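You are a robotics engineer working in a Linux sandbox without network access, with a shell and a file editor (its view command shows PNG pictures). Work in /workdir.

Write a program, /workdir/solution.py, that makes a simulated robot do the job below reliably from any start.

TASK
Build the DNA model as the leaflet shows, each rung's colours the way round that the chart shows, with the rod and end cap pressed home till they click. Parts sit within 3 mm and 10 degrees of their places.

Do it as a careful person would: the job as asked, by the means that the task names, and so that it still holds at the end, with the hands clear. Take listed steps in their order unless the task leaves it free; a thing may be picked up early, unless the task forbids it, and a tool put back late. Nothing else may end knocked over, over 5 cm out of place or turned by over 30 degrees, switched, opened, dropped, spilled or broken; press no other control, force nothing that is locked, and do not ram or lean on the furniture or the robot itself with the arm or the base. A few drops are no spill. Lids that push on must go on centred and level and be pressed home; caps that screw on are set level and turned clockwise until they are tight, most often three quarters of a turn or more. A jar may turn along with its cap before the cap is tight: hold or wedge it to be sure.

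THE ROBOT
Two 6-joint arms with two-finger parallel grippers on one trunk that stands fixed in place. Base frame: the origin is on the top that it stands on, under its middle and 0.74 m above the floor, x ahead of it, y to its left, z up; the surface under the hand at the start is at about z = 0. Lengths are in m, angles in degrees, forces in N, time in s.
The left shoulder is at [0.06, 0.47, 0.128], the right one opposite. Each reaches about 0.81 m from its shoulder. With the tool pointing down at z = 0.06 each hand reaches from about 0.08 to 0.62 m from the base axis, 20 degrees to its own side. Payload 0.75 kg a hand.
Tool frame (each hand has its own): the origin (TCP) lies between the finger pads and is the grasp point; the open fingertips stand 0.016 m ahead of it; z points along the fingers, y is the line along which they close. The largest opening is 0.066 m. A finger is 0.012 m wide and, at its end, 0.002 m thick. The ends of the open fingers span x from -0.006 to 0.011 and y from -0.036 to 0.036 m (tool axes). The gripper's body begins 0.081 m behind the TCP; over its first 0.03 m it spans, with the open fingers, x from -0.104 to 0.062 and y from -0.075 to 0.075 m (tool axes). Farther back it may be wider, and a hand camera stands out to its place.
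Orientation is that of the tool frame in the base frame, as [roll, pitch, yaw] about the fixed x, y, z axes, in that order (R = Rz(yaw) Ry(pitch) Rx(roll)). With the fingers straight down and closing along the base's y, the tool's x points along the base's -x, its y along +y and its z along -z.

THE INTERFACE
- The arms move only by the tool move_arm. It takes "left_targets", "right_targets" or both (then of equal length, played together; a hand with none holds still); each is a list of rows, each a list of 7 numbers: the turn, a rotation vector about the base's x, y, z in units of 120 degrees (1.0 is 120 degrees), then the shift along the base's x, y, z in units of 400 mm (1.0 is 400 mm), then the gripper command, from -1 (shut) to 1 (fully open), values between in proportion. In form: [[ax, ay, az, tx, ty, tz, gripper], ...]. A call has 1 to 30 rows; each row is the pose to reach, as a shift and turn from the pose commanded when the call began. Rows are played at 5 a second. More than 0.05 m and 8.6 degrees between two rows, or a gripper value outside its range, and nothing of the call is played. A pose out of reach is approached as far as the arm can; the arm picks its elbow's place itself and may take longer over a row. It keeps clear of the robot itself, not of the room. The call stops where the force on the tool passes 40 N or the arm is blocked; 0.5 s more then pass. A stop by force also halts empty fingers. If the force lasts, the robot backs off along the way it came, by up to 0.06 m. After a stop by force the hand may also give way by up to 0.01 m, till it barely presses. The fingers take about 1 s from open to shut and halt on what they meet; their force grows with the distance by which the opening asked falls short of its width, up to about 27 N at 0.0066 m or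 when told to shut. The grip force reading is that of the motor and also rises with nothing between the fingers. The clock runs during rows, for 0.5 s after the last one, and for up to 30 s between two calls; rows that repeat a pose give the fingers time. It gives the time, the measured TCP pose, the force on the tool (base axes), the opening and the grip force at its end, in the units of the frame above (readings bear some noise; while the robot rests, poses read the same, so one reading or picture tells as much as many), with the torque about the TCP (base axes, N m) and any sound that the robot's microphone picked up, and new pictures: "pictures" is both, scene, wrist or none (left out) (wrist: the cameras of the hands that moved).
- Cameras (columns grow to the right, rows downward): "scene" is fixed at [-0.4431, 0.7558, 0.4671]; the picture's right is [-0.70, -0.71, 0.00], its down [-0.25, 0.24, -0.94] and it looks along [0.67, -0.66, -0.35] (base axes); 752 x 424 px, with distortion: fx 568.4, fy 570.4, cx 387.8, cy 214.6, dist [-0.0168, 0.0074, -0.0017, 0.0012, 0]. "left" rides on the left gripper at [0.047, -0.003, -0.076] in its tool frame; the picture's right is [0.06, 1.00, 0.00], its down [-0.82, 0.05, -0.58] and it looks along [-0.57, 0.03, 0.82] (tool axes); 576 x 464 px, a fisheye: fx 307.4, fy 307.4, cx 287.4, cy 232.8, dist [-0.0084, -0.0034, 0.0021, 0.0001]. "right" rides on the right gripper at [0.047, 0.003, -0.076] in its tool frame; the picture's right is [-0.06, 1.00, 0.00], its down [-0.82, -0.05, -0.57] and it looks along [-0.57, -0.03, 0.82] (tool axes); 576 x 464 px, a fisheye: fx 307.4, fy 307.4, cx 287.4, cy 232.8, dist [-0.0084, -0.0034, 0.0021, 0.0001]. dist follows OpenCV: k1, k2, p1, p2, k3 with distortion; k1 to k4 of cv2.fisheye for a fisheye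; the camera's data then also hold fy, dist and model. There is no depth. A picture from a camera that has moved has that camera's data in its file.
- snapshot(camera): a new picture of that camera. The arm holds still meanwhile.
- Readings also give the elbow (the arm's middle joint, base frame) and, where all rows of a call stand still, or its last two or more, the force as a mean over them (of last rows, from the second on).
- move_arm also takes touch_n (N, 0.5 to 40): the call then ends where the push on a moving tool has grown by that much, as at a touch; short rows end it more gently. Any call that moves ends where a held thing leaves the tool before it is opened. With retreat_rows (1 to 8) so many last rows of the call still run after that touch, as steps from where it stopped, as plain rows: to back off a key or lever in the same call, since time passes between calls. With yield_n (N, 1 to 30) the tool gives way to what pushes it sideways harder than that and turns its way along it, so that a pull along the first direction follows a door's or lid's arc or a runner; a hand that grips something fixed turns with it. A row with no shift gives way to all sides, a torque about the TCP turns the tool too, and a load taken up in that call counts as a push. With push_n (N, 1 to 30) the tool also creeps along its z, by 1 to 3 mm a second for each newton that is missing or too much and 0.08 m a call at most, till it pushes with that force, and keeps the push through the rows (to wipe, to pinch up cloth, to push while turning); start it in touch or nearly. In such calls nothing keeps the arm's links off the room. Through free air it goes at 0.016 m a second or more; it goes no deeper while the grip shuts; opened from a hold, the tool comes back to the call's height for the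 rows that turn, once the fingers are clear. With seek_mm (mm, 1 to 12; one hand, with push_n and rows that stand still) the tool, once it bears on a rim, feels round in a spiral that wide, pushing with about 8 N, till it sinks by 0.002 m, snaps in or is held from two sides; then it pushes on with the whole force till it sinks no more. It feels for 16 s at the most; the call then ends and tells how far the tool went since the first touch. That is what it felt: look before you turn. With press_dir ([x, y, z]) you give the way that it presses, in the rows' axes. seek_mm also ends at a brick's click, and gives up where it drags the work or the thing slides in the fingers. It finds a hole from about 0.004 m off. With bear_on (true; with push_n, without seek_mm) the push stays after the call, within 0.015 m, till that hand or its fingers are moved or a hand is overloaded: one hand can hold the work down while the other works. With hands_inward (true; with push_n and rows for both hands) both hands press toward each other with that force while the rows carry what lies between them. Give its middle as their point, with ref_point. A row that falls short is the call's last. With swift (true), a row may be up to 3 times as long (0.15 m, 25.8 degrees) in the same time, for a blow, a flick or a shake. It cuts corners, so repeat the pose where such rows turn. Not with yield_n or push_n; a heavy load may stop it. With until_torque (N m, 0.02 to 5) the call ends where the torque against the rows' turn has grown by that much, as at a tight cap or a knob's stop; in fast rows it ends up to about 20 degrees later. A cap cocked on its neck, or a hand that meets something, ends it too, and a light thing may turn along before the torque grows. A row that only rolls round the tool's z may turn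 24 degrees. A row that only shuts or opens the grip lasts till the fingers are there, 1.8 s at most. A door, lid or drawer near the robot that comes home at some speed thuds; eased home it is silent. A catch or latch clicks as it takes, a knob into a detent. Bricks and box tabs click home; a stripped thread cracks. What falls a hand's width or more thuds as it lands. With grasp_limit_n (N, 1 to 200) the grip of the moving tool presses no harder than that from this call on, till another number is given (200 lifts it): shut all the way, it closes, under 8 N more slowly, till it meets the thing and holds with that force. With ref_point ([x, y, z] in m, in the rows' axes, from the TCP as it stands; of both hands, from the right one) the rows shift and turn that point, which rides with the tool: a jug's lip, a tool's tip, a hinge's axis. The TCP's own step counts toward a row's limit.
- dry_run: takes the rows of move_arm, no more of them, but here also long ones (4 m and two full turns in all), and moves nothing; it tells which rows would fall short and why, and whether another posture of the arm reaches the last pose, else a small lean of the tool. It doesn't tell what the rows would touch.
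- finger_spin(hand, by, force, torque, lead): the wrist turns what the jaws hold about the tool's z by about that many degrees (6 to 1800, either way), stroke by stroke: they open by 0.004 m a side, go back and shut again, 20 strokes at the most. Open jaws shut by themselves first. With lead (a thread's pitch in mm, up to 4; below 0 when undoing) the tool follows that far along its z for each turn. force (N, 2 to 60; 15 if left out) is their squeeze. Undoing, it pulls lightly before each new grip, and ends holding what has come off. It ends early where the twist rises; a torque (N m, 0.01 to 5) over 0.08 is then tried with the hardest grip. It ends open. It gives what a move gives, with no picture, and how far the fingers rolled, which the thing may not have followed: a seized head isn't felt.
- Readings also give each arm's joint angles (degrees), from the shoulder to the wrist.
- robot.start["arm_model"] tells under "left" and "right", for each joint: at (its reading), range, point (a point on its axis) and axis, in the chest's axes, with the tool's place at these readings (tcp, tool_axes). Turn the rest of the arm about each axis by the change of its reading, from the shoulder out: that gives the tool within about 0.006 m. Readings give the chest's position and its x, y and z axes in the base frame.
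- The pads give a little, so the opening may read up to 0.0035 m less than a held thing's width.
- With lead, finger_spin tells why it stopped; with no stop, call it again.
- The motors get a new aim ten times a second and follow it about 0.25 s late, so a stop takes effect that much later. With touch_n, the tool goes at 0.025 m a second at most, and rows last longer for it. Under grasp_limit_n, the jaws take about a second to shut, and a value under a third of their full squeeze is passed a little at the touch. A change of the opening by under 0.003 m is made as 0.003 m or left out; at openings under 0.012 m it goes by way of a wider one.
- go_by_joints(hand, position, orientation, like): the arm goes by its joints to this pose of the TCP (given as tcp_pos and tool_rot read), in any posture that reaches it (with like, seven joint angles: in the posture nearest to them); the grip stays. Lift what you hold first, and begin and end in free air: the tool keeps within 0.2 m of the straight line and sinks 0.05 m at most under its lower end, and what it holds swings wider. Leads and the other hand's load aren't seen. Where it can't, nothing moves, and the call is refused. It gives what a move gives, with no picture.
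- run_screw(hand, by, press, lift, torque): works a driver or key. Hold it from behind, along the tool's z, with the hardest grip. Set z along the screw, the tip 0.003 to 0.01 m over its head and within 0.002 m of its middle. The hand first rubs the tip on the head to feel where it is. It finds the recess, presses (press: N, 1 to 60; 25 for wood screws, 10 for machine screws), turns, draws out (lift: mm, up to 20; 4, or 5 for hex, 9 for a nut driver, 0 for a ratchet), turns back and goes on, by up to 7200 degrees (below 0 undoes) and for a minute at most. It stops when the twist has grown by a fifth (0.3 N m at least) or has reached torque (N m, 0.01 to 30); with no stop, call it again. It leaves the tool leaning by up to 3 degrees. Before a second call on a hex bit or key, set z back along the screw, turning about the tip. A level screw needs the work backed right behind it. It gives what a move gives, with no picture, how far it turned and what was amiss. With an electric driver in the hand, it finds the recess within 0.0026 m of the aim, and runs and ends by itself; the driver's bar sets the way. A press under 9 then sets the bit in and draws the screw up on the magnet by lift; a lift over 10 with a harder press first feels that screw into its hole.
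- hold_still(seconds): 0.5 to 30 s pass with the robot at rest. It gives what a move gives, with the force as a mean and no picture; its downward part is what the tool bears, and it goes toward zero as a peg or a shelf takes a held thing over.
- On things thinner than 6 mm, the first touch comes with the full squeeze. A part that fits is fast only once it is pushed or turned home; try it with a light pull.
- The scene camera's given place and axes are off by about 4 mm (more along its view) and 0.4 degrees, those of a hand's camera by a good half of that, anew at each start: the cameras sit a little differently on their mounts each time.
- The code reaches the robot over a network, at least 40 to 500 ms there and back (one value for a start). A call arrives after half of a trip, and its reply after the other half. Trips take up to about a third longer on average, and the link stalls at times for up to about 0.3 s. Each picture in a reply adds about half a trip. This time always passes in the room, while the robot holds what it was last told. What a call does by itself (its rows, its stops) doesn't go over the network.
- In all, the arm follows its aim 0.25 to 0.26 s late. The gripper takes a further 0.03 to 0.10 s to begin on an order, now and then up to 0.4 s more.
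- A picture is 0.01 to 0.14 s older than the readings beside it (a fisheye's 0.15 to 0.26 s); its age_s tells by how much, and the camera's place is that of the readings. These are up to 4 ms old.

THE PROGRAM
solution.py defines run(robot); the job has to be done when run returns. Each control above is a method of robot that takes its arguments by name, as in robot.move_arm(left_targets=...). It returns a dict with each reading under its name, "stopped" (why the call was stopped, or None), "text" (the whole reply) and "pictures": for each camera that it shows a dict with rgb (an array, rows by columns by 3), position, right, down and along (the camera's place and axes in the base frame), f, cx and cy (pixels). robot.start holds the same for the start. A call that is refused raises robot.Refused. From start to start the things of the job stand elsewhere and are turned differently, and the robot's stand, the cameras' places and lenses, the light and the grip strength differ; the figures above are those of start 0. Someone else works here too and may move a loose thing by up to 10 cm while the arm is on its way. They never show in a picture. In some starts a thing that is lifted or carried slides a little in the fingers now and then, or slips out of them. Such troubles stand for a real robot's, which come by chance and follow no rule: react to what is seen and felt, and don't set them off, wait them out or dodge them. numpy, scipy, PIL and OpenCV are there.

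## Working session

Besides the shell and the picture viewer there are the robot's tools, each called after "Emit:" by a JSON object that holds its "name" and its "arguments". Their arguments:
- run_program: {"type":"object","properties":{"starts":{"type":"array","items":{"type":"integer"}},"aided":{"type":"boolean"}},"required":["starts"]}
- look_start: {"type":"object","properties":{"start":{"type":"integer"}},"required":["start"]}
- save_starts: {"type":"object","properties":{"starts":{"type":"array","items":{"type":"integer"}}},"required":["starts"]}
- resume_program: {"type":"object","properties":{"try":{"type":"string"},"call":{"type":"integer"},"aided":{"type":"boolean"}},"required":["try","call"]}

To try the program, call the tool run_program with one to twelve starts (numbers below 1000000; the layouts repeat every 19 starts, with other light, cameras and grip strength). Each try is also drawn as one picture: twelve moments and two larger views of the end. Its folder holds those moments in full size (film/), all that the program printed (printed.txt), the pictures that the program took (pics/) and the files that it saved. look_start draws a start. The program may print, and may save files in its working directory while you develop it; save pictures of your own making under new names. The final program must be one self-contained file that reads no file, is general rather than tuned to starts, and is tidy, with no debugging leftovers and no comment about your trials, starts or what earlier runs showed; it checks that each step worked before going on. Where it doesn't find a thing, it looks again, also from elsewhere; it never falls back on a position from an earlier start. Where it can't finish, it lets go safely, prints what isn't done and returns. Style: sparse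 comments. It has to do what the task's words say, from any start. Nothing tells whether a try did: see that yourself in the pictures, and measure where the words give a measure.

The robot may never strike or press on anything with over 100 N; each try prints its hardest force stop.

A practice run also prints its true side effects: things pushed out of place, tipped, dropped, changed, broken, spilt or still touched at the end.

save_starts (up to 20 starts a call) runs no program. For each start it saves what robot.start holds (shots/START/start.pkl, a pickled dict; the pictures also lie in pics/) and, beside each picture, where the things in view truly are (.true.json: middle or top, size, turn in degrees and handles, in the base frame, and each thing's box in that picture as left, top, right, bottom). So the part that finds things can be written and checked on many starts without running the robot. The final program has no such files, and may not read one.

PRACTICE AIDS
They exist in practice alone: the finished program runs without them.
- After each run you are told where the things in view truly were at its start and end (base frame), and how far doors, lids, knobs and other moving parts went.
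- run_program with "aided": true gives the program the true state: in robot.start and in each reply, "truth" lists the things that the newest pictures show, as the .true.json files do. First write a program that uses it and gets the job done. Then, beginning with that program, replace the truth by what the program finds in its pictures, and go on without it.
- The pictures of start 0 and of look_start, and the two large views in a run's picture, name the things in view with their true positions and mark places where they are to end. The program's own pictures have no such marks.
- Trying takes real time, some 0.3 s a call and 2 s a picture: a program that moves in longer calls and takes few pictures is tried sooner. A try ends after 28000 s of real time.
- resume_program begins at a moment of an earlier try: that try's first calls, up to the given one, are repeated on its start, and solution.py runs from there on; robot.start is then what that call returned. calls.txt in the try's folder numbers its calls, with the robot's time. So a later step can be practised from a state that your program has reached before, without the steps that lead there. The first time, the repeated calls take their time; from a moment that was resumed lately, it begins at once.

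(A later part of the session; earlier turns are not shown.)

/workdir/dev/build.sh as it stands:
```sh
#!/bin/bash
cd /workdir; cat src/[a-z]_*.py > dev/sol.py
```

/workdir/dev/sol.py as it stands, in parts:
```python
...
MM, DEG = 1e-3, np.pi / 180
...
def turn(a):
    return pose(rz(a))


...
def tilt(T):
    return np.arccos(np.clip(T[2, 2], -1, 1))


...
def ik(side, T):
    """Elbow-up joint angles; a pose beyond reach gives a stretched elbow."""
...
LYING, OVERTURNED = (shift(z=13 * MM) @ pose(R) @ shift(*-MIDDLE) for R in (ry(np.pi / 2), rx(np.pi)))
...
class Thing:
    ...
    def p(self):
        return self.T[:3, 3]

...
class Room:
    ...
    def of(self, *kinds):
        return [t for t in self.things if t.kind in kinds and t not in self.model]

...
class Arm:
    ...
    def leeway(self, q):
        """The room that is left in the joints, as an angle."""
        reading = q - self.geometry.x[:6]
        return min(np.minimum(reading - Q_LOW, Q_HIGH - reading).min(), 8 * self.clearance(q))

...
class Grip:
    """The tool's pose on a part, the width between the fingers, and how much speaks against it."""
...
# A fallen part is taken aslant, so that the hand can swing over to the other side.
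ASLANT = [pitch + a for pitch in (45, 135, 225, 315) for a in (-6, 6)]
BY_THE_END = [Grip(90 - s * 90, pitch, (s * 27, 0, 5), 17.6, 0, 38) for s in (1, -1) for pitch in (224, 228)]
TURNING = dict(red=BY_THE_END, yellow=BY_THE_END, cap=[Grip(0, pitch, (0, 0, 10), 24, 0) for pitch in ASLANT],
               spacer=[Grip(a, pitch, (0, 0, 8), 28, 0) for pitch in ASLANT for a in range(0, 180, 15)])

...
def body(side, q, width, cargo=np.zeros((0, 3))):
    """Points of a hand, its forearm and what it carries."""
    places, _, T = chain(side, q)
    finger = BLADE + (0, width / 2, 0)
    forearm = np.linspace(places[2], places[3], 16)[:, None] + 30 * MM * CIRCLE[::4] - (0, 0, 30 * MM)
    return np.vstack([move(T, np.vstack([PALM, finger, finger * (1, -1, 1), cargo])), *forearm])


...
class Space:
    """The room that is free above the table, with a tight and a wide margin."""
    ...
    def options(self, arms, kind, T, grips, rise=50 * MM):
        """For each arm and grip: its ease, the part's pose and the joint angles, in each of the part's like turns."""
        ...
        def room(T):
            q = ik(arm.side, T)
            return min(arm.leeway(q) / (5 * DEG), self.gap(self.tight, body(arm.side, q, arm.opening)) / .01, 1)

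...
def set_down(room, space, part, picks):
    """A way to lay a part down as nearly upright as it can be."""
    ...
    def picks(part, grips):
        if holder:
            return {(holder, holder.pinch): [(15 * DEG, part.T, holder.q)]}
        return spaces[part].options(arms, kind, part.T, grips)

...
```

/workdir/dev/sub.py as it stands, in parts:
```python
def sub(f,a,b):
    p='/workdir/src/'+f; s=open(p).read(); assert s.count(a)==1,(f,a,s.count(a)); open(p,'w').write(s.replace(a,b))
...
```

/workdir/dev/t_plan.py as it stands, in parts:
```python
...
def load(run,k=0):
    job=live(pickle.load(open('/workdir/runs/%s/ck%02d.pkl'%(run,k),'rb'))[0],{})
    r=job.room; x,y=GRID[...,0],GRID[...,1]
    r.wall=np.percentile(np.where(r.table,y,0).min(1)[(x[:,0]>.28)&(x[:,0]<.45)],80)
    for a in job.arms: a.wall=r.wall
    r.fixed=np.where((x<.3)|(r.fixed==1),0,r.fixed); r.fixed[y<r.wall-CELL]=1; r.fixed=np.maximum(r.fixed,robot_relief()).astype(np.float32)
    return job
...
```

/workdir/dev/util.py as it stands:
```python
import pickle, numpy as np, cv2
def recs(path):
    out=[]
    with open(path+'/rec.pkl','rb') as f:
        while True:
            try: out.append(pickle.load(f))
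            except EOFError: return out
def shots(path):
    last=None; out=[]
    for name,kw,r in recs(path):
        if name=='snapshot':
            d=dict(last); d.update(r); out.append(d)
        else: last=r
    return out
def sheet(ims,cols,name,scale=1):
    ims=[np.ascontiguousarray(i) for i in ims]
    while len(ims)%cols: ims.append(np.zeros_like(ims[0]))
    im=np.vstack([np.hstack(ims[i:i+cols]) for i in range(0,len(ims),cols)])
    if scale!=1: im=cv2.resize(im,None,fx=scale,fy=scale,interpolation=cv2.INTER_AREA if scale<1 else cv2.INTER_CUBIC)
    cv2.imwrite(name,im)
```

```bash
cd /workdir; cat dev/probe_turn.py dev/tail.py dev/t_plan.py; cat src/c_vision.py
```

```text
def _upset(self, kind, rests):
    room = self.room
    for rest, pitches in rests:
        part = [t for t in room.of(kind) if hasattr(t, 'mine')] or sorted(room.of(kind), key=lambda t: norm(t.p - (.3, 0, 0)))
        part = part[0]; part.mine = 1
        grips = TURNING[kind] if kind in ROUND else [Grip(90 + s * 90, 46, (s * 27, 0, 10), 17.6, 0, 38) for s in (1, -1)]
        for _ in range(3):
            space = Space(room, [part]); picks = space.options(self.arms, kind, part.T, grips)
            best = None
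            for r in rest:
                holds = [key for key in picks if (r @ key[1].T)[2, 2] < (.2 if kind in PAIRS else -.55)]
                holds.sort(key=lambda key: -max(p[0] for p in picks[key]))
                ways = (join(picks, space.options([a], kind, S, [g])) for a, g, S in lay_bys(room, space, part, r, holds[:3], range(0, 360, 45)))
                best = max([w for w in list(islice(filter(None, ways), 30)) + [best] if w], key=lambda w: w[0], default=None)
            _, arm, grip, part.T, place = best
            print('UPSET', kind, arm.side, grip.name, round(best[0] / DEG), place[:3, 3].round(3))
            if part.fallen or True:
                arm.width = OPEN; self.travel(arm, part.T @ grip.T @ BACK)
                if tilt(part.T) < .5: self.inspect(arm, part, grip)
                break
        self.pick(arm, part, grip)
        self.travel(arm, raised(place @ inv(arm.hold), 30 * MM)); arm.creep(place @ inv(arm.hold), DOWN, (14, 6, 0)); arm.let_go(); arm.glide(arm.T @ BACK)
    self.park(arm); room.forget(part, True)
def _build(self):
    self.survey(); room = self.room; robot = _J['robot']
    k = int(abs(self.foot.p[0]) * 1e6) % 2
    two = [([LYING], 0), ([OVERTURNED], 0)]
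    self._upset('cap', two[:1 + k]); self._upset('spacer', two[:2 - k])
    self.search()
    print('TRUTH', [(t['name'], t['centre'], t['tilt']) for t in robot.truth if t['tilt'] > 4])
    _pk.dump((_plain(self, {}), 0, robot.n), open('ck00.pkl', 'wb')); print('CK', robot.n)
    for kind in ('cap', 'spacer'):
        for _ in range(7):
            try:
                part = room.of(kind)[0]
                if tilt(part.T) < .5 and _: break
                space = Space(room, [part])
                _, arm, grip, part.T, place = set_down(room, space, part, space.options(self.arms, kind, part.T, TURNING[kind]))
                print('TURN', kind, arm.side, grip.name, round(tilt(part.T) / DEG), round(tilt(place) / DEG), place[:3, 3].round(3))
                ok = self.inspect(arm, part, grip)
                print('TRUTH', ok, part.middle.round(3), [(t['name'], t['centre'], t['tilt']) for t in robot.truth if kind in t['name']])
                if ok: self.pick(arm, part, grip); self.lay(arm, place)
            except (Trouble, IndexError) as e: print('TROUBLE', e); self.search()
        arm.look(); print('FINAL', [(t['name'], t['centre'], t['tilt']) for t in robot.truth if kind in t['name']])
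Job.build, Job._upset = _build, _upset


import pickle as _pk, io as _io, traceback as _tb
np.set_printoptions(suppress=True, linewidth=200)
import builtins as _b
_LOG = []
def print(*a):
    if not _LOG: _LOG.append(open('log.txt', 'w'))
    _b.print(*a, file=_LOG[0], flush=True)
class _Rec:
    def __init__(s, robot):
        s._r, s.start, s.Refused, s.n, s.last = robot, robot.start, robot.Refused, 0, robot.start
        s.truth = robot.start.get('truth', []); s._f = open('rec.pkl', 'wb'); _pk.dump(('start', {}, robot.start), s._f)
    def __getattr__(s, name):
        def call(**kw):
            r = getattr(s._r, name)(**kw); s.n += 1
            if 'time' in r: s.last = r
            if 'truth' in r and r.get('pictures'): s.truth = r['truth']
            _pk.dump((name, kw, r), s._f); s._f.flush()
            extra = [k for k in r if k not in _KNOWN and not k.startswith(('left', 'right'))]
            if extra: print('   REPLY', s.n, {k: r[k] for k in extra})
            return r
        return call
_KNOWN = ('head pan, tilt', 'hardest press of base, trunk or arm so far', 'stops so far', 'stopped', 'text', 'time', 'chest position', 'chest axes', 'truth', 'pictures', 'taken')
_J = {}
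class _Un(_pk.Unpickler):
    def find_class(s, m, n): return globals()[n] if n in ('Job', 'Arm', 'Room', 'Thing', 'Geometry', 'Grip') else super().find_class(m, n)
def _plain(o, seen):
    if type(o).__name__ in ('Job', 'Arm', 'Room', 'Thing', 'Geometry', 'Grip'):
        if id(o) not in seen:
            seen[id(o)] = d = {'__c': type(o).__name__}
            d.update({k: _plain(v, seen) for k, v in o.__dict__.items() if k not in ('robot', 'shape')})
        return seen[id(o)]
    if isinstance(o, (list, tuple)): return type(o)(_plain(v, seen) for v in o)
    return o
def _live(o, seen, robot=None):
    if isinstance(o, dict) and '__c' in o:
        if id(o) not in seen:
            seen[id(o)] = x = object.__new__(globals()[o['__c']])
            x.__dict__.update({k: _live(v, seen, robot) for k, v in o.items() if k != '__c'})
            if o['__c'] == 'Thing': x.shape = SHAPES[x.kind]
            if o['__c'] in ('Arm', 'Job'): x.robot = robot
            for k, v in dict(Thing=dict(fallen=False), Room=dict(lost=[]), Arm=dict(shunned=[], wall=-.65), Job=dict(searches=0, aim=None, placed=None, seat=None, unpressed=False)).get(o['__c'], {}).items(): x.__dict__.setdefault(k, v)
        return seen[id(o)]
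    if isinstance(o, (list, tuple)): return type(o)(_live(v, seen, robot) for v in o)
    return o
class _Stop(BaseException): pass
def _tower():
    tr = getattr(_J['robot'], 'truth', [])
    f = [t for t in tr if 'foot' in t['name']]
    if not f: return ''
    f = f[0]; c = np.array(f['centre'])
    on = sorted([t for t in tr if t is not f and norm(np.array(t['centre'][:2]) - c[:2]) < .05 and t['centre'][2] > .02], key=lambda t: t['centre'][2])
    return 'foot %s %d | ' % (f['centre'][:2], f['yaw']) + ' '.join('%s:z%d,a%d,t%d,d%d' % (t['name'][:3], t['foot_top_z'][0] * 1000 + .5, (t['yaw'] - f['yaw']) % 360, t['tilt'], norm(np.array(t['centre'][:2]) - c[:2]) * 1000 + .5) for t in on)
def checkpoint(job):
    robot, k = _J['robot'], len(job.room.model) - 1
    _pk.dump((_plain(job, {}), k, robot.n), open('ck%02d.pkl' % k, 'wb'))
    print('TRUE', _tower())
    print('STEP', k, (STEPS + [('done',)])[k][0], 'after call', robot.n, 't %.0f' % robot.last['time'])
    if k >= STOP: raise _Stop()
def note_trouble(kind, error):
    _J.setdefault('troubles', []).append('%d:%s:%s' % (_J['robot'].n, kind, str(error)[:70]))
    print('TRUE', _tower())
    if len(_J['troubles']) > 7: raise _Stop()
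def show(v, thing, share, count, before, S=2):
    job, n = _J['job'], _J['robot'].n
    d = untwist(inv(before) @ thing.T) / np.r_[[MM] * 3, [DEG] * 3]
    print('  ', n, 'fit', thing.kind, 'share %.2f' % share, count, d.round(1))
    things, tag = job.room.things, 'v'
    _pk.dump((_plain(job, {}), before, [a.geometry for a in job.arms].index(v.geometry), v.opening), open('st%03d_%s.pkl' % (n, tag), 'wb')) if STATES else 0
    im = cv2.resize(np.ascontiguousarray(v.rgb[:, :, ::-1]).astype(np.uint8), None, fx=S, fy=S, interpolation=cv2.INTER_CUBIC)
    for t in things:
        if norm(t.p - v.eye) > .42: continue
        W = move(t.T, outline(t.shape, move(inv(t.T), v.eye))[0])
        ok = cast(things, v.eye, unit(W - v.eye))[0] > norm(W - v.eye) - .0012
        for u in np.clip(v.project(W[ok]), -9, 999): cv2.circle(im, tuple(np.round((u + .5) * S - .5).astype(int).tolist()), 1, (255, 0, 255), -1)
    cv2.imwrite('ov%03d_%s.jpg' % (n, tag), im)
def run(robot):
    robot = _Rec(robot)
    try:
        if RESUME:
            d, _, robot.n = _pk.load(open(RESUME, 'rb'))
            job = _live(d, {}, robot)
        else: job = Job(robot)
        _J['job'], _J['robot'] = job, robot
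        job.build()
    except _Stop: pass
    except Exception as e:
        print(_tb.format_exc()); _b.print('FAILED', repr(e), [f.name for f in _tb.extract_tb(e.__traceback__)][1:])
    _b.print(len(job.room.model) - 1, 'steps;', _J.get('troubles', ''))
    print('END', _tower())
from st import *
import time,copy,builtins
def load(run,k=0):
    job=live(pickle.load(open('/workdir/runs/%s/ck%02d.pkl'%(run,k),'rb'))[0],{})
    r=job.room; x,y=GRID[...,0],GRID[...,1]
    r.wall=np.percentile(np.where(r.table,y,0).min(1)[(x[:,0]>.28)&(x[:,0]<.45)],80)
    for a in job.arms: a.wall=r.wall
    r.fixed=np.where((x<.3)|(r.fixed==1),0,r.fixed); r.fixed[y<r.wall-CELL]=1; r.fixed=np.maximum(r.fixed,robot_relief()).astype(np.float32)
    return job
def setT(arm,T): arm.reading=arm.geometry.read(ik(arm.side,T))
def go(R,a,T):
    t=time.time(); w=Space(R,[a.held]).route(a,T); setT(a,T)
    return '%d/%.1fs'%(len(w),time.time()-t)
def sim(job,verb=False,routes=True):
    R,arms=job.room,job.arms; foot=R.model[0]; n=0; worst=0; fails=[]
    for kind,seat in STEPS[len(R.model)-1:]:
        for k in range(4):
            t=time.time(); rise=sum(mouth(kind,seat))
            try: part,arm,grip,A,B,last=plan(R,arms,kind,foot.T@seat,rise)
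            except Trouble as e:
                fails.append((len(R.model)-1,kind,str(e))); part=R.of(kind)[0]; part.T=foot.T@seat; R.model.append(part); break
            t=time.time()-t; worst=max(worst,t)
            part.T=A; r1=r2=''
            try:
                if routes:
                    arm.opening=OPEN; r1=go(R,arm,A@grip.T@BACK); setT(arm,A@grip.T); arm.pinch=grip; arm.take(part); arm.opening=grip.width; arm.width=0
                    if kind not in LOOSE: setT(arm,raised(arm.T,.035))
                    r2=go(R,arm,raised(B@grip.T,rise if last else .025))
            except Trouble as e: fails.append((len(R.model)-1,kind,str(e)))
            arm.held=None; setT(arm,B@grip.T@BACK); part.T=B; arm.opening=arm.width=grip.gape
            if verb: builtins.print('    ',kind,arm.side,grip.name,A[:2,3].round(3),'->',B[:2,3].round(3),last,'%.1fs'%t,r1,r2)
            if last: R.model.append(part); break
            n+=1
        else: fails.append((len(R.model)-1,kind,'loop')); part.T=foot.T@seat; R.model.append(part)
    return 'foot %s %d relays %d worst %.1fs %s'%(foot.p[:2].round(3),yaw(foot.T)/DEG,n,worst,fails)
import st; st.print=lambda *a:None
RUNS=['008_start2']+['013_start%d'%k for k in (1,5,13)]+['016_start%d'%k for k in (6,7,8,10,11,12)]
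if __name__=='__main__':
    for run in sys.argv[1:] or RUNS:
        job=load(run)
        builtins.print(run,sim(job,len(sys.argv)>1),flush=True)


# ---------------------------------------------------------------- pictures

# Corners of one finger's hull, y from its inner face.
FINGER = np.array([(s * x, y, z) for s in (1, -1) for x, y, z in (
    (5.3, 0, 16), (5.3, 2, 16), (23, 20, -34), (29, 1, -52), (31, 20, -56), (24, 2, -90), (24, 20, -90))]) * MM
FINGER[:, 0] += 2.6 * MM

# How far a fit may shift and turn a thing from where it is expected, in its own axes.
UNSURE = np.r_[10 * MM, 10 * MM, .3 * MM, .1 * DEG, .1 * DEG, 10 * DEG]
STANDING = np.r_[10 * MM, 10 * MM, 1 * MM, .1 * DEG, .1 * DEG, 10 * DEG]
ANY_WAY = np.r_[4 * MM, 4 * MM, 2 * MM, 8 * DEG, 8 * DEG, 10 * DEG]


def picture_pose(picture):
    u, _, v = np.linalg.svd(np.array([picture['right'], picture['down'], picture['along']]).T)
    return pose(u @ v, picture['position'])


class View:
    """A hand camera's picture with its place."""

    def __init__(self, picture, geometry, opening):
        self.geometry, self.opening = geometry, opening
        self.q = ik(geometry.side, picture_pose(picture) @ inv(geometry.nominal))
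        self.play = np.zeros(6)
        self.focal = np.array([picture['f'], picture['fy']])
        self.centre, self.lens = np.array([picture['cx'], picture['cy']]), np.array(picture['dist'])
        self.rgb = picture['rgb'].astype(np.float32)
        self.linear = (self.rgb / 255) ** 2.2
        self.prepare()

    def prepare(self):
        self.T = self.geometry.camera(self.q) @ twist(self.play)
        self.free = self.open_area()
        self.table = self.table_colour()
        self.masks = self.colour_masks()

    @property
    def eye(self):
        return self.T[:3, 3]

    def stretch(self, t):
        return np.polyval(np.r_[self.lens[3::-1], 1], t * t)

    def pixel(self, Q):
        r = np.maximum(norm(Q[..., :2]), 1e-12)
        t = np.arctan2(r, Q[..., 2])
        return self.centre + self.focal * Q[..., :2] * (t * self.stretch(t) / r)[..., None]

    def project(self, P):
        return self.pixel(move(inv(self.T), P))

    def ray(self, uv):
        x = (np.asarray(uv, float) - self.centre) / self.focal
        t = r = np.maximum(norm(x), 1e-9)
        for _ in range(3):
            t = r / self.stretch(t)
        return np.concatenate([x * (np.sin(t) / r)[..., None], np.cos(t)[..., None]], -1) @ self.T[:3, :3].T

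    def on_level(self, uv, z):
        d = self.ray(uv)
        return self.eye + d * ((z - self.eye[2]) / np.minimum(d[..., 2], -1e-3))[..., None]

    @staticmethod
    def sample(image, uv):
        grid = np.asarray(uv, np.float32).reshape(-1, uv.shape[-2], 2)
        return cv2.remap(image, grid, None, cv2.INTER_LINEAR).reshape(uv.shape[:-1] + image.shape[2:])

    def shows(self, P):
        return self.sample(self.free, self.project(P)) > .99

    def open_area(self):
        """The part of the picture that the fingers leave free."""
        rows, cols = np.indices(self.rgb.shape[:2])
        fingers = np.zeros(rows.shape, np.uint8)
        f = np.linspace(0, 1, 12)[:, None, None, None]
        for s in (1, -1):
            Q = move(inv(self.geometry.mount()), (FINGER + (0, self.opening / 2, 0)) * (1, s, 1))
            uv = self.pixel(Q[:, None] * f + Q * (1 - f)).reshape(-1, 2)
            cv2.fillConvexPoly(fingers, cv2.convexHull(np.round(uv).astype(np.int32)), 1)
        free = (fingers == 0) & (np.hypot(cols - self.centre[0], rows - self.centre[1]) < 328) & (rows < 440)
        return cv2.erode(free.astype(np.float32), np.ones((7, 7)), borderValue=0)

    def table_colour(self):
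        uv = np.mgrid[4:self.rgb.shape[1]:8, 4:self.rgb.shape[0]:8].reshape(2, -1).T
        uv = uv[self.free[uv[:, 1], uv[:, 0]] > 0]
        P, colours = self.on_level(uv, 0), self.rgb[uv[:, 1], uv[:, 0]]
        inside = (np.abs(P[:, 0] - .24) < .19) & (np.abs(P[:, 1]) < .55)
        colours = colours[inside] if inside.sum() > 60 else colours
        return np.median(colours[colours[:, 1] >= np.percentile(colours[:, 1], 40)], 0)

    def colour_masks(self):
        soft = cv2.GaussianBlur(self.rgb, (0, 0), .8) / (self.table * np.float32([.97, 1, 1.12]))
        h, s, v = cv2.split(cv2.cvtColor(soft, cv2.COLOR_RGB2HSV))
        found = dict(red=(s > .28) & ((h < 12) | (h > 340)), green=(s > .2) & (h > 105) & (h < 160),
                     blue=(s > .28) & (h > 213) & (h < 245), yellow=(s > .42) & (h > 39) & (h < 60),
                     foot=(s > .14) & (h > 185) & (h < 213) & (v < .85), dark=(v < .58) & (s < .22),
                     orange=(s > .36) & (h > 13) & (h < 28), wood=(s > .3) & (h > 26) & (h < 38),
                     bare=(s > .08) & (s < .26) & (h > 36) & (h < 62) & (v > .55))
        return {name: mask.astype(np.uint8) * (self.free > 0) for name, mask in found.items()}

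    def share(self, colour, P):
        """How many of the points in sight have a colour; None where most are out of sight."""
        seen = self.shows(P)
        return self.sample(self.masks[colour], self.project(P))[seen].mean() if seen.mean() > .6 else None

    def blobs(self, colour, z, least, most):
        """Whole patches of a colour within a range of areas (square mm): outline at height z and middle pixel."""
        inner = cv2.erode(self.free, np.ones((3, 3)))
        for contour in cv2.findContours(self.masks[colour], cv2.RETR_EXTERNAL, cv2.CHAIN_APPROX_NONE)[0]:
            uv, moments = contour[:, 0], cv2.moments(cv2.convexHull(contour))
            if moments['m00'] > 25 and inner[uv[:, 1], uv[:, 0]].mean() > .9:
                rim = self.on_level(uv, z)[:, :2].astype(np.float32)
                if least < cv2.contourArea(cv2.convexHull(rim)) / MM ** 2 < most:
                    yield rim, np.array([moments['m10'], moments['m01']]) / moments['m00']

    def spot(self, lost=()):
        """Loose parts on the table, roughly placed, each with points of it and their pixels."""
        found = []
        for kind, other in PAIRS.items():
            ends = [[uv for _, uv in self.blobs(c, 9 * MM, 230, 1300)] for c in (kind, other)]
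            for pair in (np.array([u, v]) for u in ends[0] for v in ends[1]):
                A, B = self.on_level(pair, 9 * MM)
                T = pose(rz(np.arctan2(*(A - B)[1::-1])), (A + B) / 2 * (1, 1, 0))
                if 46 * MM < norm(A - B) < 66 * MM and (kind in lost or self.has_beads(T, norm(A - B) / (56 * MM))):
                    found.append((Thing(kind, T), np.array([(28, 0, 9), (-28, 0, 9)]) * MM, pair))
        for kind, colour, z, least, most in (('spacer', 'dark', 8, 500, 1250), ('cap', 'orange', 11, 330, 1150)):
            strict, grounds = (.75, ('bare', 'foot')) if kind in lost else (1, ('bare',))
            for rim, uv in self.blobs(colour, z * MM, least * strict, most):
                p, (width, length) = self.on_level(uv, z * MM), np.sort(cv2.minAreaRect(rim)[1])
                solid = cv2.contourArea(rim) > .85 * cv2.contourArea(cv2.convexHull(rim))
                alone = sum(self.share(ground, p + CIRCLE * (length / 2 + 6 * MM)) or 0 for ground in grounds) > .5
                if solid and alone and width > strict * max(20 * MM, length / 1.8):
                    found.append((Thing(kind, shift(*p[:2])), np.array([(0, 0, z * MM)]), uv[None]))
        return [f for f in found if -.1 < f[0].p[0] < .62 and abs(f[0].p[1]) < .65]

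    def has_beads(self, T, scale):
        """Tells a real rung from a printed one or a chance pair by its hole and dark beads."""
        beads = (move(T, np.array([s * 47.5 * scale, s * 15.5 * scale, 16]) * MM + 3 * MM * CIRCLE) for s in (1, -1))
        shares = [share for share in (self.share('dark', bead) for bead in beads) if share is not None]
        return min(shares, default=0) > .25 and (self.share('dark', move(T, (0, 0, .014) + .004 * CIRCLE)) or 0) > .1

    def lacks(self, thing):
        """Whether a loose part's place is in plain sight and the part is not there."""
        return any((self.share('bare', P) or 0) > .6 for _, P in thing.marks())

    def bears_out(self, thing):
        """Whether a loose part's colours show where they should."""
        shares = [self.share(tint, P) for tint, P in thing.marks()]
        return min((share for share in shares if share is not None), default=0) > .3

    def mismatch(self, scene, centre, radius):
        """How unlike the picture a scene looks round a point."""
        across = np.mgrid[-1:1:60j, -1:1:60j, :1].reshape(3, -1).T
        P = centre + radius * across[norm(across) < 1] @ self.T[:3, :3].T
        P = P[self.shows(P)]
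        if not len(P):
            return 1
        seen = self.sample(self.rgb, self.project(P)) / self.table
        d = np.log((seen + .1) / (cast(scene, self.eye, unit(P - self.eye))[1] + .1))
        light = d.mean(1)
        return np.minimum(norm(d - light[:, None]) + .5 * np.abs(light), .5).mean()

    def edges(self, thing, scene, reach):
        """Matches a thing's outline: its points, their normals and pixels in the picture, weights, number sought."""
        P, ways = outline(thing.shape, move(inv(thing.T), self.eye))
        W = move(thing.T, P)
        uv = self.project(W)
        t = unit(self.project(move(thing.T, P + 1e-4 * ways)) - uv)
        n = t[:, ::-1] * (1, -1)
        rays = self.ray(uv + np.array([0, 1.2, -1.2, 2.8, -2.8])[:, None, None] * n).reshape(-1, 3)
        depth, colour = cast(scene, self.eye, rays)
        colour = colour.reshape(5, -1, 3)
        step = (colour[1] - colour[2]) * self.table
        size = norm(step)
        good = (depth[:len(P)] > norm(W - self.eye) - 1.2 * MM) & (size > .07 * norm(self.table)) & self.shows(W)
        good &= norm(colour[1] - colour[3]) + norm(colour[2] - colour[4]) < .05
        P, uv, t, n, step, size = (a[good] for a in (P, uv, t, n, step, size))
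        if not len(P):
            return P, n, uv, size, 0

        def profile(image, s):
            across = uv[:, None] + n[:, None] * s[..., None]
            return sum(self.sample(image, across + k * t[:, None]) for k in (-1, 0, 1)) / 3

        s = np.arange(-reach - 1.5, reach + 1.6, .5)
        values = profile(self.rgb, s)
        slope, s = values[:, 4:] - values[:, :-4], s[2:-2]
        g = np.einsum('nsc,nc->ns', slope, unit(step))
        g *= np.clip(g / (norm(slope) + 1e-6), 0, 1) ** 2
        peaks = (g[:, 1:-1] >= g[:, :-2]) & (g[:, 1:-1] >= g[:, 2:])
        score = np.minimum(g[:, 1:-1], .6 * size[:, None]) * (1 - .5 * (s[1:-1] / reach) ** 2) * peaks
        best = score.argmax(1) + 1
        a, b, c = (g[np.arange(len(P)), best + k] for k in (-1, 0, 1))
        offset = s[best] + np.clip(.25 * (a - c) / np.minimum(a - 2 * b + c, -1e-6), -.5, .5)
        # Blur acts on light, not on pixel values: the edge lies where the light is halfway.
        light = profile(self.linear, offset[:, None] + np.linspace(-2.5, 2.5, 11))
        light -= light[:, :2].mean(1, keepdims=True)
        span = light[:, -2:].mean(1)
        risen = np.einsum('nsc,nc->n', light[:, 1:-1], span) / 9 / (norm(span) ** 2 + 1e-9)
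        offset += np.clip((.5 - risen) * 4.5, -1, 1)
        found = uv + n * offset[:, None]
        good = (score.max(1) > 0) & (b > np.maximum(.15 * size, 3)) & (self.sample(self.free, found) > .5)
        return P[good], n[good], found[good], np.clip(b / 25, .3, 1)[good], len(P)

    def misfit(self, T, P, n, found):
        """Pixel errors of points on a thing at T, and their slopes for a small motion in the camera's frame."""
        Q = move(inv(self.T) @ T, P)
        uv = self.pixel(Q)
        g = ((self.pixel(Q + 1e-6 * np.eye(3)[:, None]) - uv) * n).sum(-1).T / 1e-6
        return ((uv - found) * n).sum(1), np.c_[g, np.cross(Q, g)]


def carry_over(T):
    """Turns a small motion in a thing's frame into one in the frame that T is given in."""
    R = T[:3, :3]
    return np.block([[R, np.cross(T[:3, 3], R.T).T], [np.zeros((3, 3)), R]])


def put(group, T):
    """Moves things as one body so that the first comes to T."""
    motion = T @ np.linalg.inv(group[0].T)
    for thing in group:
        thing.T = motion @ thing.T


def fit(views, group, scene, spread, reaches=(10, 7, 4, 2.5, 2), frame=None):
    """Moves things as one body onto their outlines. Gives the share of edges that match, and their number."""
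    lead, scene = group[0], [t for t in scene if t not in group] + group
    start = frame = lead.T if frame is None else frame
    within = inv(frame) @ lead.T
    prior = np.diag((spread * np.r_[[1] * 5, .001 if lead.kind in ROUND else 1]) ** -2)
    for reach in reaches:
        links = [(v, t, *v.edges(t, scene, reach)) for v in views for t in group if t.kind != 'rod' or t is lead]
        for _ in range(4):
            H, b, matched = prior.copy(), prior @ untwist(inv(start) @ frame), 0
            for view, thing, P, n, found, weight, _ in links:
                r, J = view.misfit(thing.T, P, n, found)
                J = J @ carry_over(inv(view.T) @ frame)
                weight = weight / (1 + (r / (.2 * reach + .3)) ** 2)
                H, b = H + J.T @ (J * weight[:, None]), b + J.T @ (weight * r)
                matched += int((np.abs(r) < 1.2).sum())
            frame = frame @ twist(-np.linalg.solve(H, b))
            put(group, frame @ within)
    return matched / max(sum(link[-1] for link in links), 1), matched


def settle(view, part, scene):
    """Finds which way up a fallen part lies, and how it leans. Gives the share of edges that match, and their number."""
    others, uv, trials = [t for t in scene if t is not part], view.project(part.middle), []
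    rests = [UPRIGHT, OVERTURNED] + [turn(a * DEG) @ LYING for a in range(0, 360, 30) if part.kind in ROUND]
    for rest in rests:
        middle = view.on_level(uv, move(rest, MIDDLE)[2])
        trial = Thing(part.kind, pose(rz(yaw(part.T)), middle * (1, 1, 0)) @ rest)
        reaches = np.geomspace(view.focal[0] * 7 * MM / norm(middle - view.eye) + 1, 2, 5)
        quality = fit([view], [trial], others, ANY_WAY, reaches, pose(trial.T[:3, :3], middle))
        trials.append((view.mismatch(others + [trial], part.middle, .06 if part.kind in PAIRS else .025), quality, trial))
    print('   settle', part.kind, [(round(t[0], 3), round(t[1][0], 2), round(tilt(t[2].T) / DEG)) for t in trials]) #dbg
    _, quality, best = min(trials, key=lambda trial: trial[0])
    if tilt(best.T) > 50 * DEG:
        axis = best.T[:3, 2] * (1, 1, 0) if tilt(best.T) < 135 * DEG else DOWN
        R = Rotation.align_vectors([unit(axis)], [best.T[:3, 2]])[0].as_matrix()
        best.T = pose(R @ best.T[:3, :3], best.middle) @ shift(*-MIDDLE)
    part.move_to(best.T)
    return quality


def find_teeth(view, spacer, scene):
    """Turns the spacer to where its two teeth show. Tells whether they show clearly."""
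    P = np.dstack([*np.mgrid[-13:13.1:.4, -13:13.1:.4], np.full((66, 66), 16)]) * MM
    ring, P = np.abs(norm(P[..., :2]) - 9.7 * MM) < 3.1 * MM, move(spacer.T, P)
    rays = unit(P - view.eye).reshape(-1, 3)
    ring &= cast([t for t in scene if t is not spacer], view.eye, rays)[0].reshape(ring.shape) > norm(P - view.eye)

    def detail(image):
        soft = [cv2.GaussianBlur(image * ring, (0, 0), s) / (cv2.GaussianBlur(ring * 1., (0, 0), s) + 1e-9) for s in (1, 6)]
        return unit((soft[0] - soft[1])[ring])

    seen = detail(np.log(view.sample(view.rgb, view.project(P)).mean(2) + 5.))
    model, angles, scores = Thing('spacer', spacer.T), np.arange(-90, 90, 2) * DEG, []
    model.shape = model.shape[1:] + TEETH
    for a in angles:
        model.T = spacer.T @ turn(a + TEETH_TURN)
        scores.append(seen @ detail(cast([model], view.eye, rays)[1][:, 1].reshape(ring.shape)))
    k = np.argmax(scores)
    clear = scores[k] > np.roll(scores, -k)[12:-11].max() + .12
    print('   teeth', round(angles[k] / DEG), round(scores[k], 2), round(np.roll(scores, -k)[12:-11].max(), 2)) #dbg
    if clear:
        spacer.T = spacer.T @ turn(angles[k])
    return clear


def find_top(view, top, scene):
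    """How far the rod's upper end is from a point, by contrast of any kind along its outline; None if unseen."""
    Z, a = np.array([0, 0, 1]), np.arctan2(*(view.eye - top)[1::-1])
    ring, drop = CIRCLE @ rz(a).T, np.linspace(4, 44, 12)[:, None] * MM * Z
    flanks = [rz(a + s * np.arccos(5 * MM / norm((view.eye - top)[:2])))[:, 0] * 5 * MM - drop for s in (1, -1)]
    P = top + np.vstack([2.95 * MM * ring, 5 * MM * ring[4:13] - 2.2 * MM * Z, *flanks])
    ways = np.vstack([np.cross(ring, Z), np.cross(ring[4:13], Z), [Z] * 24])
    weight = view.shows(P) * (cast(scene, view.eye, unit(P - view.eye))[0] > norm(P - view.eye))
    weight = weight * np.repeat((1, 1.5, .7), (16, 9, 24))
    t = unit(view.project(P + 1e-4 * ways) - view.project(P))
    offsets = np.mgrid[-7:7.1:.25, -7:7.1:.25, :1].reshape(3, -1).T * MM
    uv, soft = view.project(P + offsets[:, None]), cv2.GaussianBlur(view.rgb, (0, 0), .6)
    across, along = (norm(view.sample(soft, uv + d) - view.sample(soft, uv - d)) for d in (t[:, ::-1] * (1, -1), t))
    edge = np.maximum(across - along, 0)
    score = edge / (edge + .07 * norm(view.table)) @ weight / max(weight.sum(), 25)
    score = cv2.GaussianBlur(score.reshape(57, 57), (0, 0), 1).ravel()
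    best = offsets[score.argmax()]
    rival = score[norm(offsets - best) > 2 * MM].max()
    print('   top', (best / MM)[:2], round(score.max(), 2), round(rival, 2), (weight > 0).sum()) #dbg
    return best if score.max() > max(.25, 1.25 * rival) else None
```

```bash
cd /workdir/dev; ./build.sh; cat st.py | head -40; cat > q.py <<'E'
from t_plan import *
import builtins
P=builtins.print
for run in ['026_start20','026_start25']:
  job=load(run); room=job.room
  for kind in ('cap','spacer'):
    part=room.of(kind)[0]
    space=Space(room,[part]); picks=space.options(job.arms,kind,part.T,TURNING[kind])
    P(run,kind,part.p.round(3),len(picks))
    for (a,g),v in list(picks.items())[:12]:
        P('  ',a.side,g.name,len(v),round(max(x[0] for x in v)/DEG,1), (LYING@g.T)[2,2].round(2))
E
python q.py
```

```text
"""Loads a saved state with its view."""
import sys, pickle, glob, re
from util import *
exec(open('/workdir/dev/sol.py').read().split('def run(robot)')[0], globals())
_t = open('/workdir/dev/tail.py').read()
exec(_t[_t.index('def _live'):_t.index('class _Stop')], globals())
np.set_printoptions(suppress=True, linewidth=200)
_R = {}
live = _live
def state(run, n):
    path = '/workdir/runs/' + run
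    if run not in _R: _R.clear(); _R[run] = recs(path)
    R = _R[run]
    f = sorted(glob.glob(path + '/st%03d_*.pkl' % n))[0]
    d, before, k, opening = pickle.load(open(f, 'rb'))
    job = _live(d, {})
    m = re.search(r"RESUME, STATES = \d+, '(.*)'", open(path + '/solution.py').read()).group(1)
    off = pickle.load(open(m, 'rb'))[2] if m else 0
    arm = job.arms[k]
    r = R[n - off][2]
    return job, arm, View(r['pictures'][arm.side], arm.geometry, opening), r.get('truth')
def crop(v, P, half=45, S=4, gain=1):
    u, w = v.project(P)
    im = cv2.getRectSubPix(np.clip(v.rgb[:, :, ::-1] * gain, 0, 255).astype(np.uint8), (2 * half, 2 * half), (float(u), float(w)))
    return cv2.resize(im, None, fx=S, fy=S, interpolation=cv2.INTER_CUBIC)
026_start20 cap [0.487 0.329 0.   ] 0
026_start20 spacer [0.415 0.498 0.   ] 0
026_start25 cap [0.124 0.258 0.   ] 0
026_start25 spacer [0.405 0.411 0.   ] 0
```

```bash
cd /workdir/dev; cat > q.py <<'E'
from t_plan import *
import builtins
P=builtins.print
for run in ['026_start20','026_start25']:
  job=load(run); room=job.room
  for kind in ('cap','spacer'):
    part=room.of(kind)[0]
    space=Space(room,[part])
    arm=job.arms[0]
    for pitch in (39,42,45,48,51,55,60,120,125,130,135,141):
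      for z in (10,13,16):
        g=Grip(0,pitch,(0,0,z),24,0)
        out=[]
        for a in range(0,360,45):
            T=part.T@turn(a*DEG)@g.T
            q=ik('left',T); B=body('left',q,g.gape)
            out.append('%d/%d'%(arm.leeway(q)/DEG, B[:,2].min()*1000))
        if z==10: P(run,kind,pitch,z,out)
    break
E
python q.py
```

```text
026_start20 cap 39 10 ['17/-19', '37/-19', '19/-19', '-11/-19', '-20/-19', '15/-19', '34/-19', '22/-19']
026_start20 cap 42 10 ['13/-11', '38/-11', '21/-11', '-5/-11', '-11/-11', '17/-11', '35/-11', '19/-11']
026_start20 cap 45 10 ['10/-4', '39/-4', '22/-4', '-1/-4', '-5/-4', '19/-4', '36/-4', '17/-4']
026_start20 cap 48 10 ['8/1', '40/1', '24/1', '3/1', '0/1', '21/1', '37/1', '15/1']
026_start20 cap 51 10 ['6/1', '41/1', '25/1', '7/1', '4/1', '22/1', '38/1', '14/1']
026_start20 cap 55 10 ['7/1', '42/1', '27/1', '13/1', '10/1', '25/1', '39/1', '14/1']
026_start20 cap 60 10 ['11/1', '41/1', '30/1', '19/1', '17/1', '27/1', '40/1', '16/1']
026_start20 cap 120 10 ['6/1', '28/1', '40/1', '17/1', '11/1', '41/1', '30/1', '10/1']
026_start20 cap 125 10 ['6/1', '25/1', '39/1', '14/1', '7/1', '42/1', '28/1', '10/1']
026_start20 cap 130 10 ['3/1', '23/1', '38/1', '14/1', '7/1', '41/1', '25/1', '6/1']
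026_start20 cap 135 10 ['-4/1', '20/1', '37/1', '16/1', '9/1', '40/1', '23/1', '0/1']
026_start20 cap 141 10 ['-16/1', '16/1', '35/1', '22/1', '16/1', '38/1', '20/1', '-9/1']
026_start25 cap 39 10 ['15/-19', '34/-19', '31/-19', '33/-19', '32/-19', '8/-19', '-11/-19', '-6/-19']
026_start25 cap 42 10 ['14/-11', '34/-11', '34/-11', '35/-11', '32/-11', '8/-11', '-10/-11', '-5/-11']
026_start25 cap 45 10 ['14/-4', '34/-4', '36/-4', '38/-4', '32/-4', '8/-4', '-9/-4', '-4/-4']
026_start25 cap 48 10 ['14/1', '33/1', '39/1', '40/1', '31/1', '9/1', '-7/1', '-3/1']
026_start25 cap 51 10 ['14/1', '33/1', '41/1', '40/1', '30/1', '9/1', '-6/1', '-2/1']
026_start25 cap 55 10 ['14/1', '32/1', '42/1', '40/1', '29/1', '10/1', '-3/1', '0/1']
026_start25 cap 60 10 ['14/1', '30/1', '39/1', '37/1', '27/1', '11/1', '0/1', '1/1']
026_start25 cap 120 10 ['27/1', '11/1', '0/1', '2/1', '15/1', '18/1', '-2/1', '6/1']
026_start25 cap 125 10 ['23/1', '10/1', '-3/1', '0/1', '14/1', '15/1', '-3/1', '5/1']
026_start25 cap 130 10 ['20/1', '9/1', '-6/1', '-2/1', '14/1', '13/1', '-3/1', '4/1']
026_start25 cap 135 10 ['17/1', '9/1', '-8/1', '-4/1', '14/1', '11/1', '-4/1', '3/1']
026_start25 cap 141 10 ['15/1', '8/1', '-11/1', '-5/1', '14/1', '9/1', '-4/1', '3/1']
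```

```bash
cd /workdir/dev; cat > q.py <<'E'
from sub import *
sub('g_plan','''ASLANT = [pitch + a for pitch in (45, 135, 225, 315) for a in (-6, 6)]
''','''ASLANT = [(51, 13), (141, 13), (231, 8), (321, 8)]
''')
sub('g_plan','''cap=[Grip(0, pitch, (0, 0, 10), 24, 0) for pitch in ASLANT],
               spacer=[Grip(a, pitch, (0, 0, 8), 28, 0) for pitch in ASLANT for a in range(0, 180, 15)])''','''cap=[Grip(0, pitch, (0, 0, z), 24, 0) for pitch, z in ASLANT],
               spacer=[Grip(a, pitch, (0, 0, z), 28, 0) for pitch, z in ASLANT for a in range(0, 180, 15)])''')
E
cat sub.py; python q.py; ./build.sh; cat > q.py <<'E'
from t_plan import *
import builtins
P=builtins.print
for run in ['026_start20','026_start25','026_start21']:
  job=load(run); room=job.room
  for kind in ('cap','spacer'):
    part=room.of(kind)[0]; T0=part.T
    for name,rest in [('lying%d'%a,turn(a*DEG)@LYING) for a in (0,90,180,270)]+[('over',OVERTURNED)]:
        part.T=T0@rest; out=[]; t=time.time()
        for k in range(4):
            space=Space(room,[part]); picks=space.options(job.arms,kind,part.T,TURNING[kind])
            w=set_down(room,space,part,picks)
            if not w: out.append(('none',len(picks))); break
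            out.append((round(w[0]/DEG),w[1].side,w[2].name[:2],round(tilt(w[4])/DEG),w[4][:2,3].round(2).tolist()))
            part.T=w[4]
            if tilt(part.T)<.5: break
        P(run,kind,name,out,'%.1fs'%(time.time()-t),flush=True)
    part.T=T0
E
python q.py
```

```text
def sub(f,a,b):
    p='/workdir/src/'+f; s=open(p).read(); assert s.count(a)==1,(f,a,s.count(a)); open(p,'w').write(s.replace(a,b))
def cut(f,a,b,new):
    p='/workdir/src/'+f; s=open(p).read(); i=s.index(a); j=s.index(b,i) if b else len(s); open(p,'w').write(s[:i]+new+s[j:])
026_start20 cap lying0 [('none', 2)] 0.1s
026_start20 cap lying90 [(17, 'left', (0, 321), 90, [0.5, 0.28]), (18, 'left', (0, 321), 90, [0.5, 0.28]), (18, 'left', (0, 321), 90, [0.5, 0.28]), (18, 'left', (0, 321), 90, [0.5, 0.28])] 40.8s
026_start20 cap lying180 [(13, 'left', (0, 51), 90, [0.51, 0.36]), (18, 'left', (0, 39), 90, [0.51, 0.36]), (18, 'left', (0, 39), 90, [0.51, 0.36]), (18, 'left', (0, 39), 90, [0.51, 0.36])] 164.2s
026_start20 cap lying270 [(17, 'left', (0, 39), 90, [0.5, 0.3]), (18, 'left', (0, 39), 90, [0.5, 0.3]), (18, 'left', (0, 39), 90, [0.5, 0.3]), (18, 'left', (0, 39), 90, [0.5, 0.3])] 203.4s
026_start20 cap over [(11, 'left', (0, 321), 90, [0.5, 0.31]), (18, 'left', (0, 321), 90, [0.5, 0.31]), (18, 'left', (0, 321), 90, [0.5, 0.31]), (18, 'left', (0, 321), 90, [0.5, 0.31])] 3.7s
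026_start20 spacer lying0 [('none', 1)] 1.6s
026_start20 spacer lying90 [(18, 'left', (0, 321), 90, [0.41, 0.5]), (18, 'left', (0, 321), 90, [0.41, 0.5]), (18, 'left', (0, 321), 90, [0.41, 0.5]), (18, 'left', (0, 321), 90, [0.41, 0.5])] 0.6s
026_start20 spacer lying180 [(5, 'left', (0, 321), 90, [0.41, 0.48]), (13, 'left', (0, 321), 90, [0.41, 0.48]), (13, 'left', (0, 321), 90, [0.41, 0.48]), (13, 'left', (0, 321), 90, [0.41, 0.48])] 0.6s
026_start20 spacer lying270 [(18, 'left', (0, 39), 90, [0.4, 0.52]), (18, 'left', (0, 39), 90, [0.4, 0.52]), (18, 'left', (0, 39), 90, [0.4, 0.52]), (18, 'left', (0, 39), 90, [0.4, 0.52])] 20.3s
026_start20 spacer over [('none', 30)] 3.6s
026_start25 cap lying0 [(17, 'left', (0, 39), 90, [0.11, 0.22]), (18, 'left', (0, 39), 90, [0.11, 0.22]), (18, 'left', (0, 39), 90, [0.11, 0.22]), (18, 'left', (0, 39), 90, [0.11, 0.22])] 67.4s
026_start25 cap lying90 [(17, 'left', (0, 321), 90, [0.08, 0.22]), (18, 'left', (0, 321), 90, [0.08, 0.22]), (18, 'left', (0, 321), 90, [0.08, 0.22]), (18, 'left', (0, 321), 90, [0.08, 0.22])] 2.8s
Still running in the background as job /tmp/bash_jobs.1000/7cd35ca55134 (pid 7315).Traceback (most recent call last):
  File "/workdir/dev/q.py", line 2, in <module>
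    sub('g_plan','''ASLANT = [pitch + a for pitch in (45, 135, 225, 315) for a in (-6, 6)]
    ~~~^^^^^^^^^^^^^^^^^^^^^^^^^^^^^^^^^^^^^^^^^^^^^^^^^^^^^^^^^^^^^^^^^^^^^^^^^^^^^^^^^^^
    ''','''ASLANT = [(51, 13), (141, 13), (231, 8), (321, 8)]
    ^^^^^^^^^^^^^^^^^^^^^^^^^^^^^^^^^^^^^^^^^^^^^^^^^^^^^^^^^
    ''')
    ^^^^
  File "/workdir/dev/sub.py", line 2, in sub
    p='/workdir/src/'+f; s=open(p).read(); assert s.count(a)==1,(f,a,s.count(a)); open(p,'w').write(s.replace(a,b))
                           ~~~~^^^
FileNotFoundError: [Errno 2] No such file or directory: '/workdir/src/g_plan'
```

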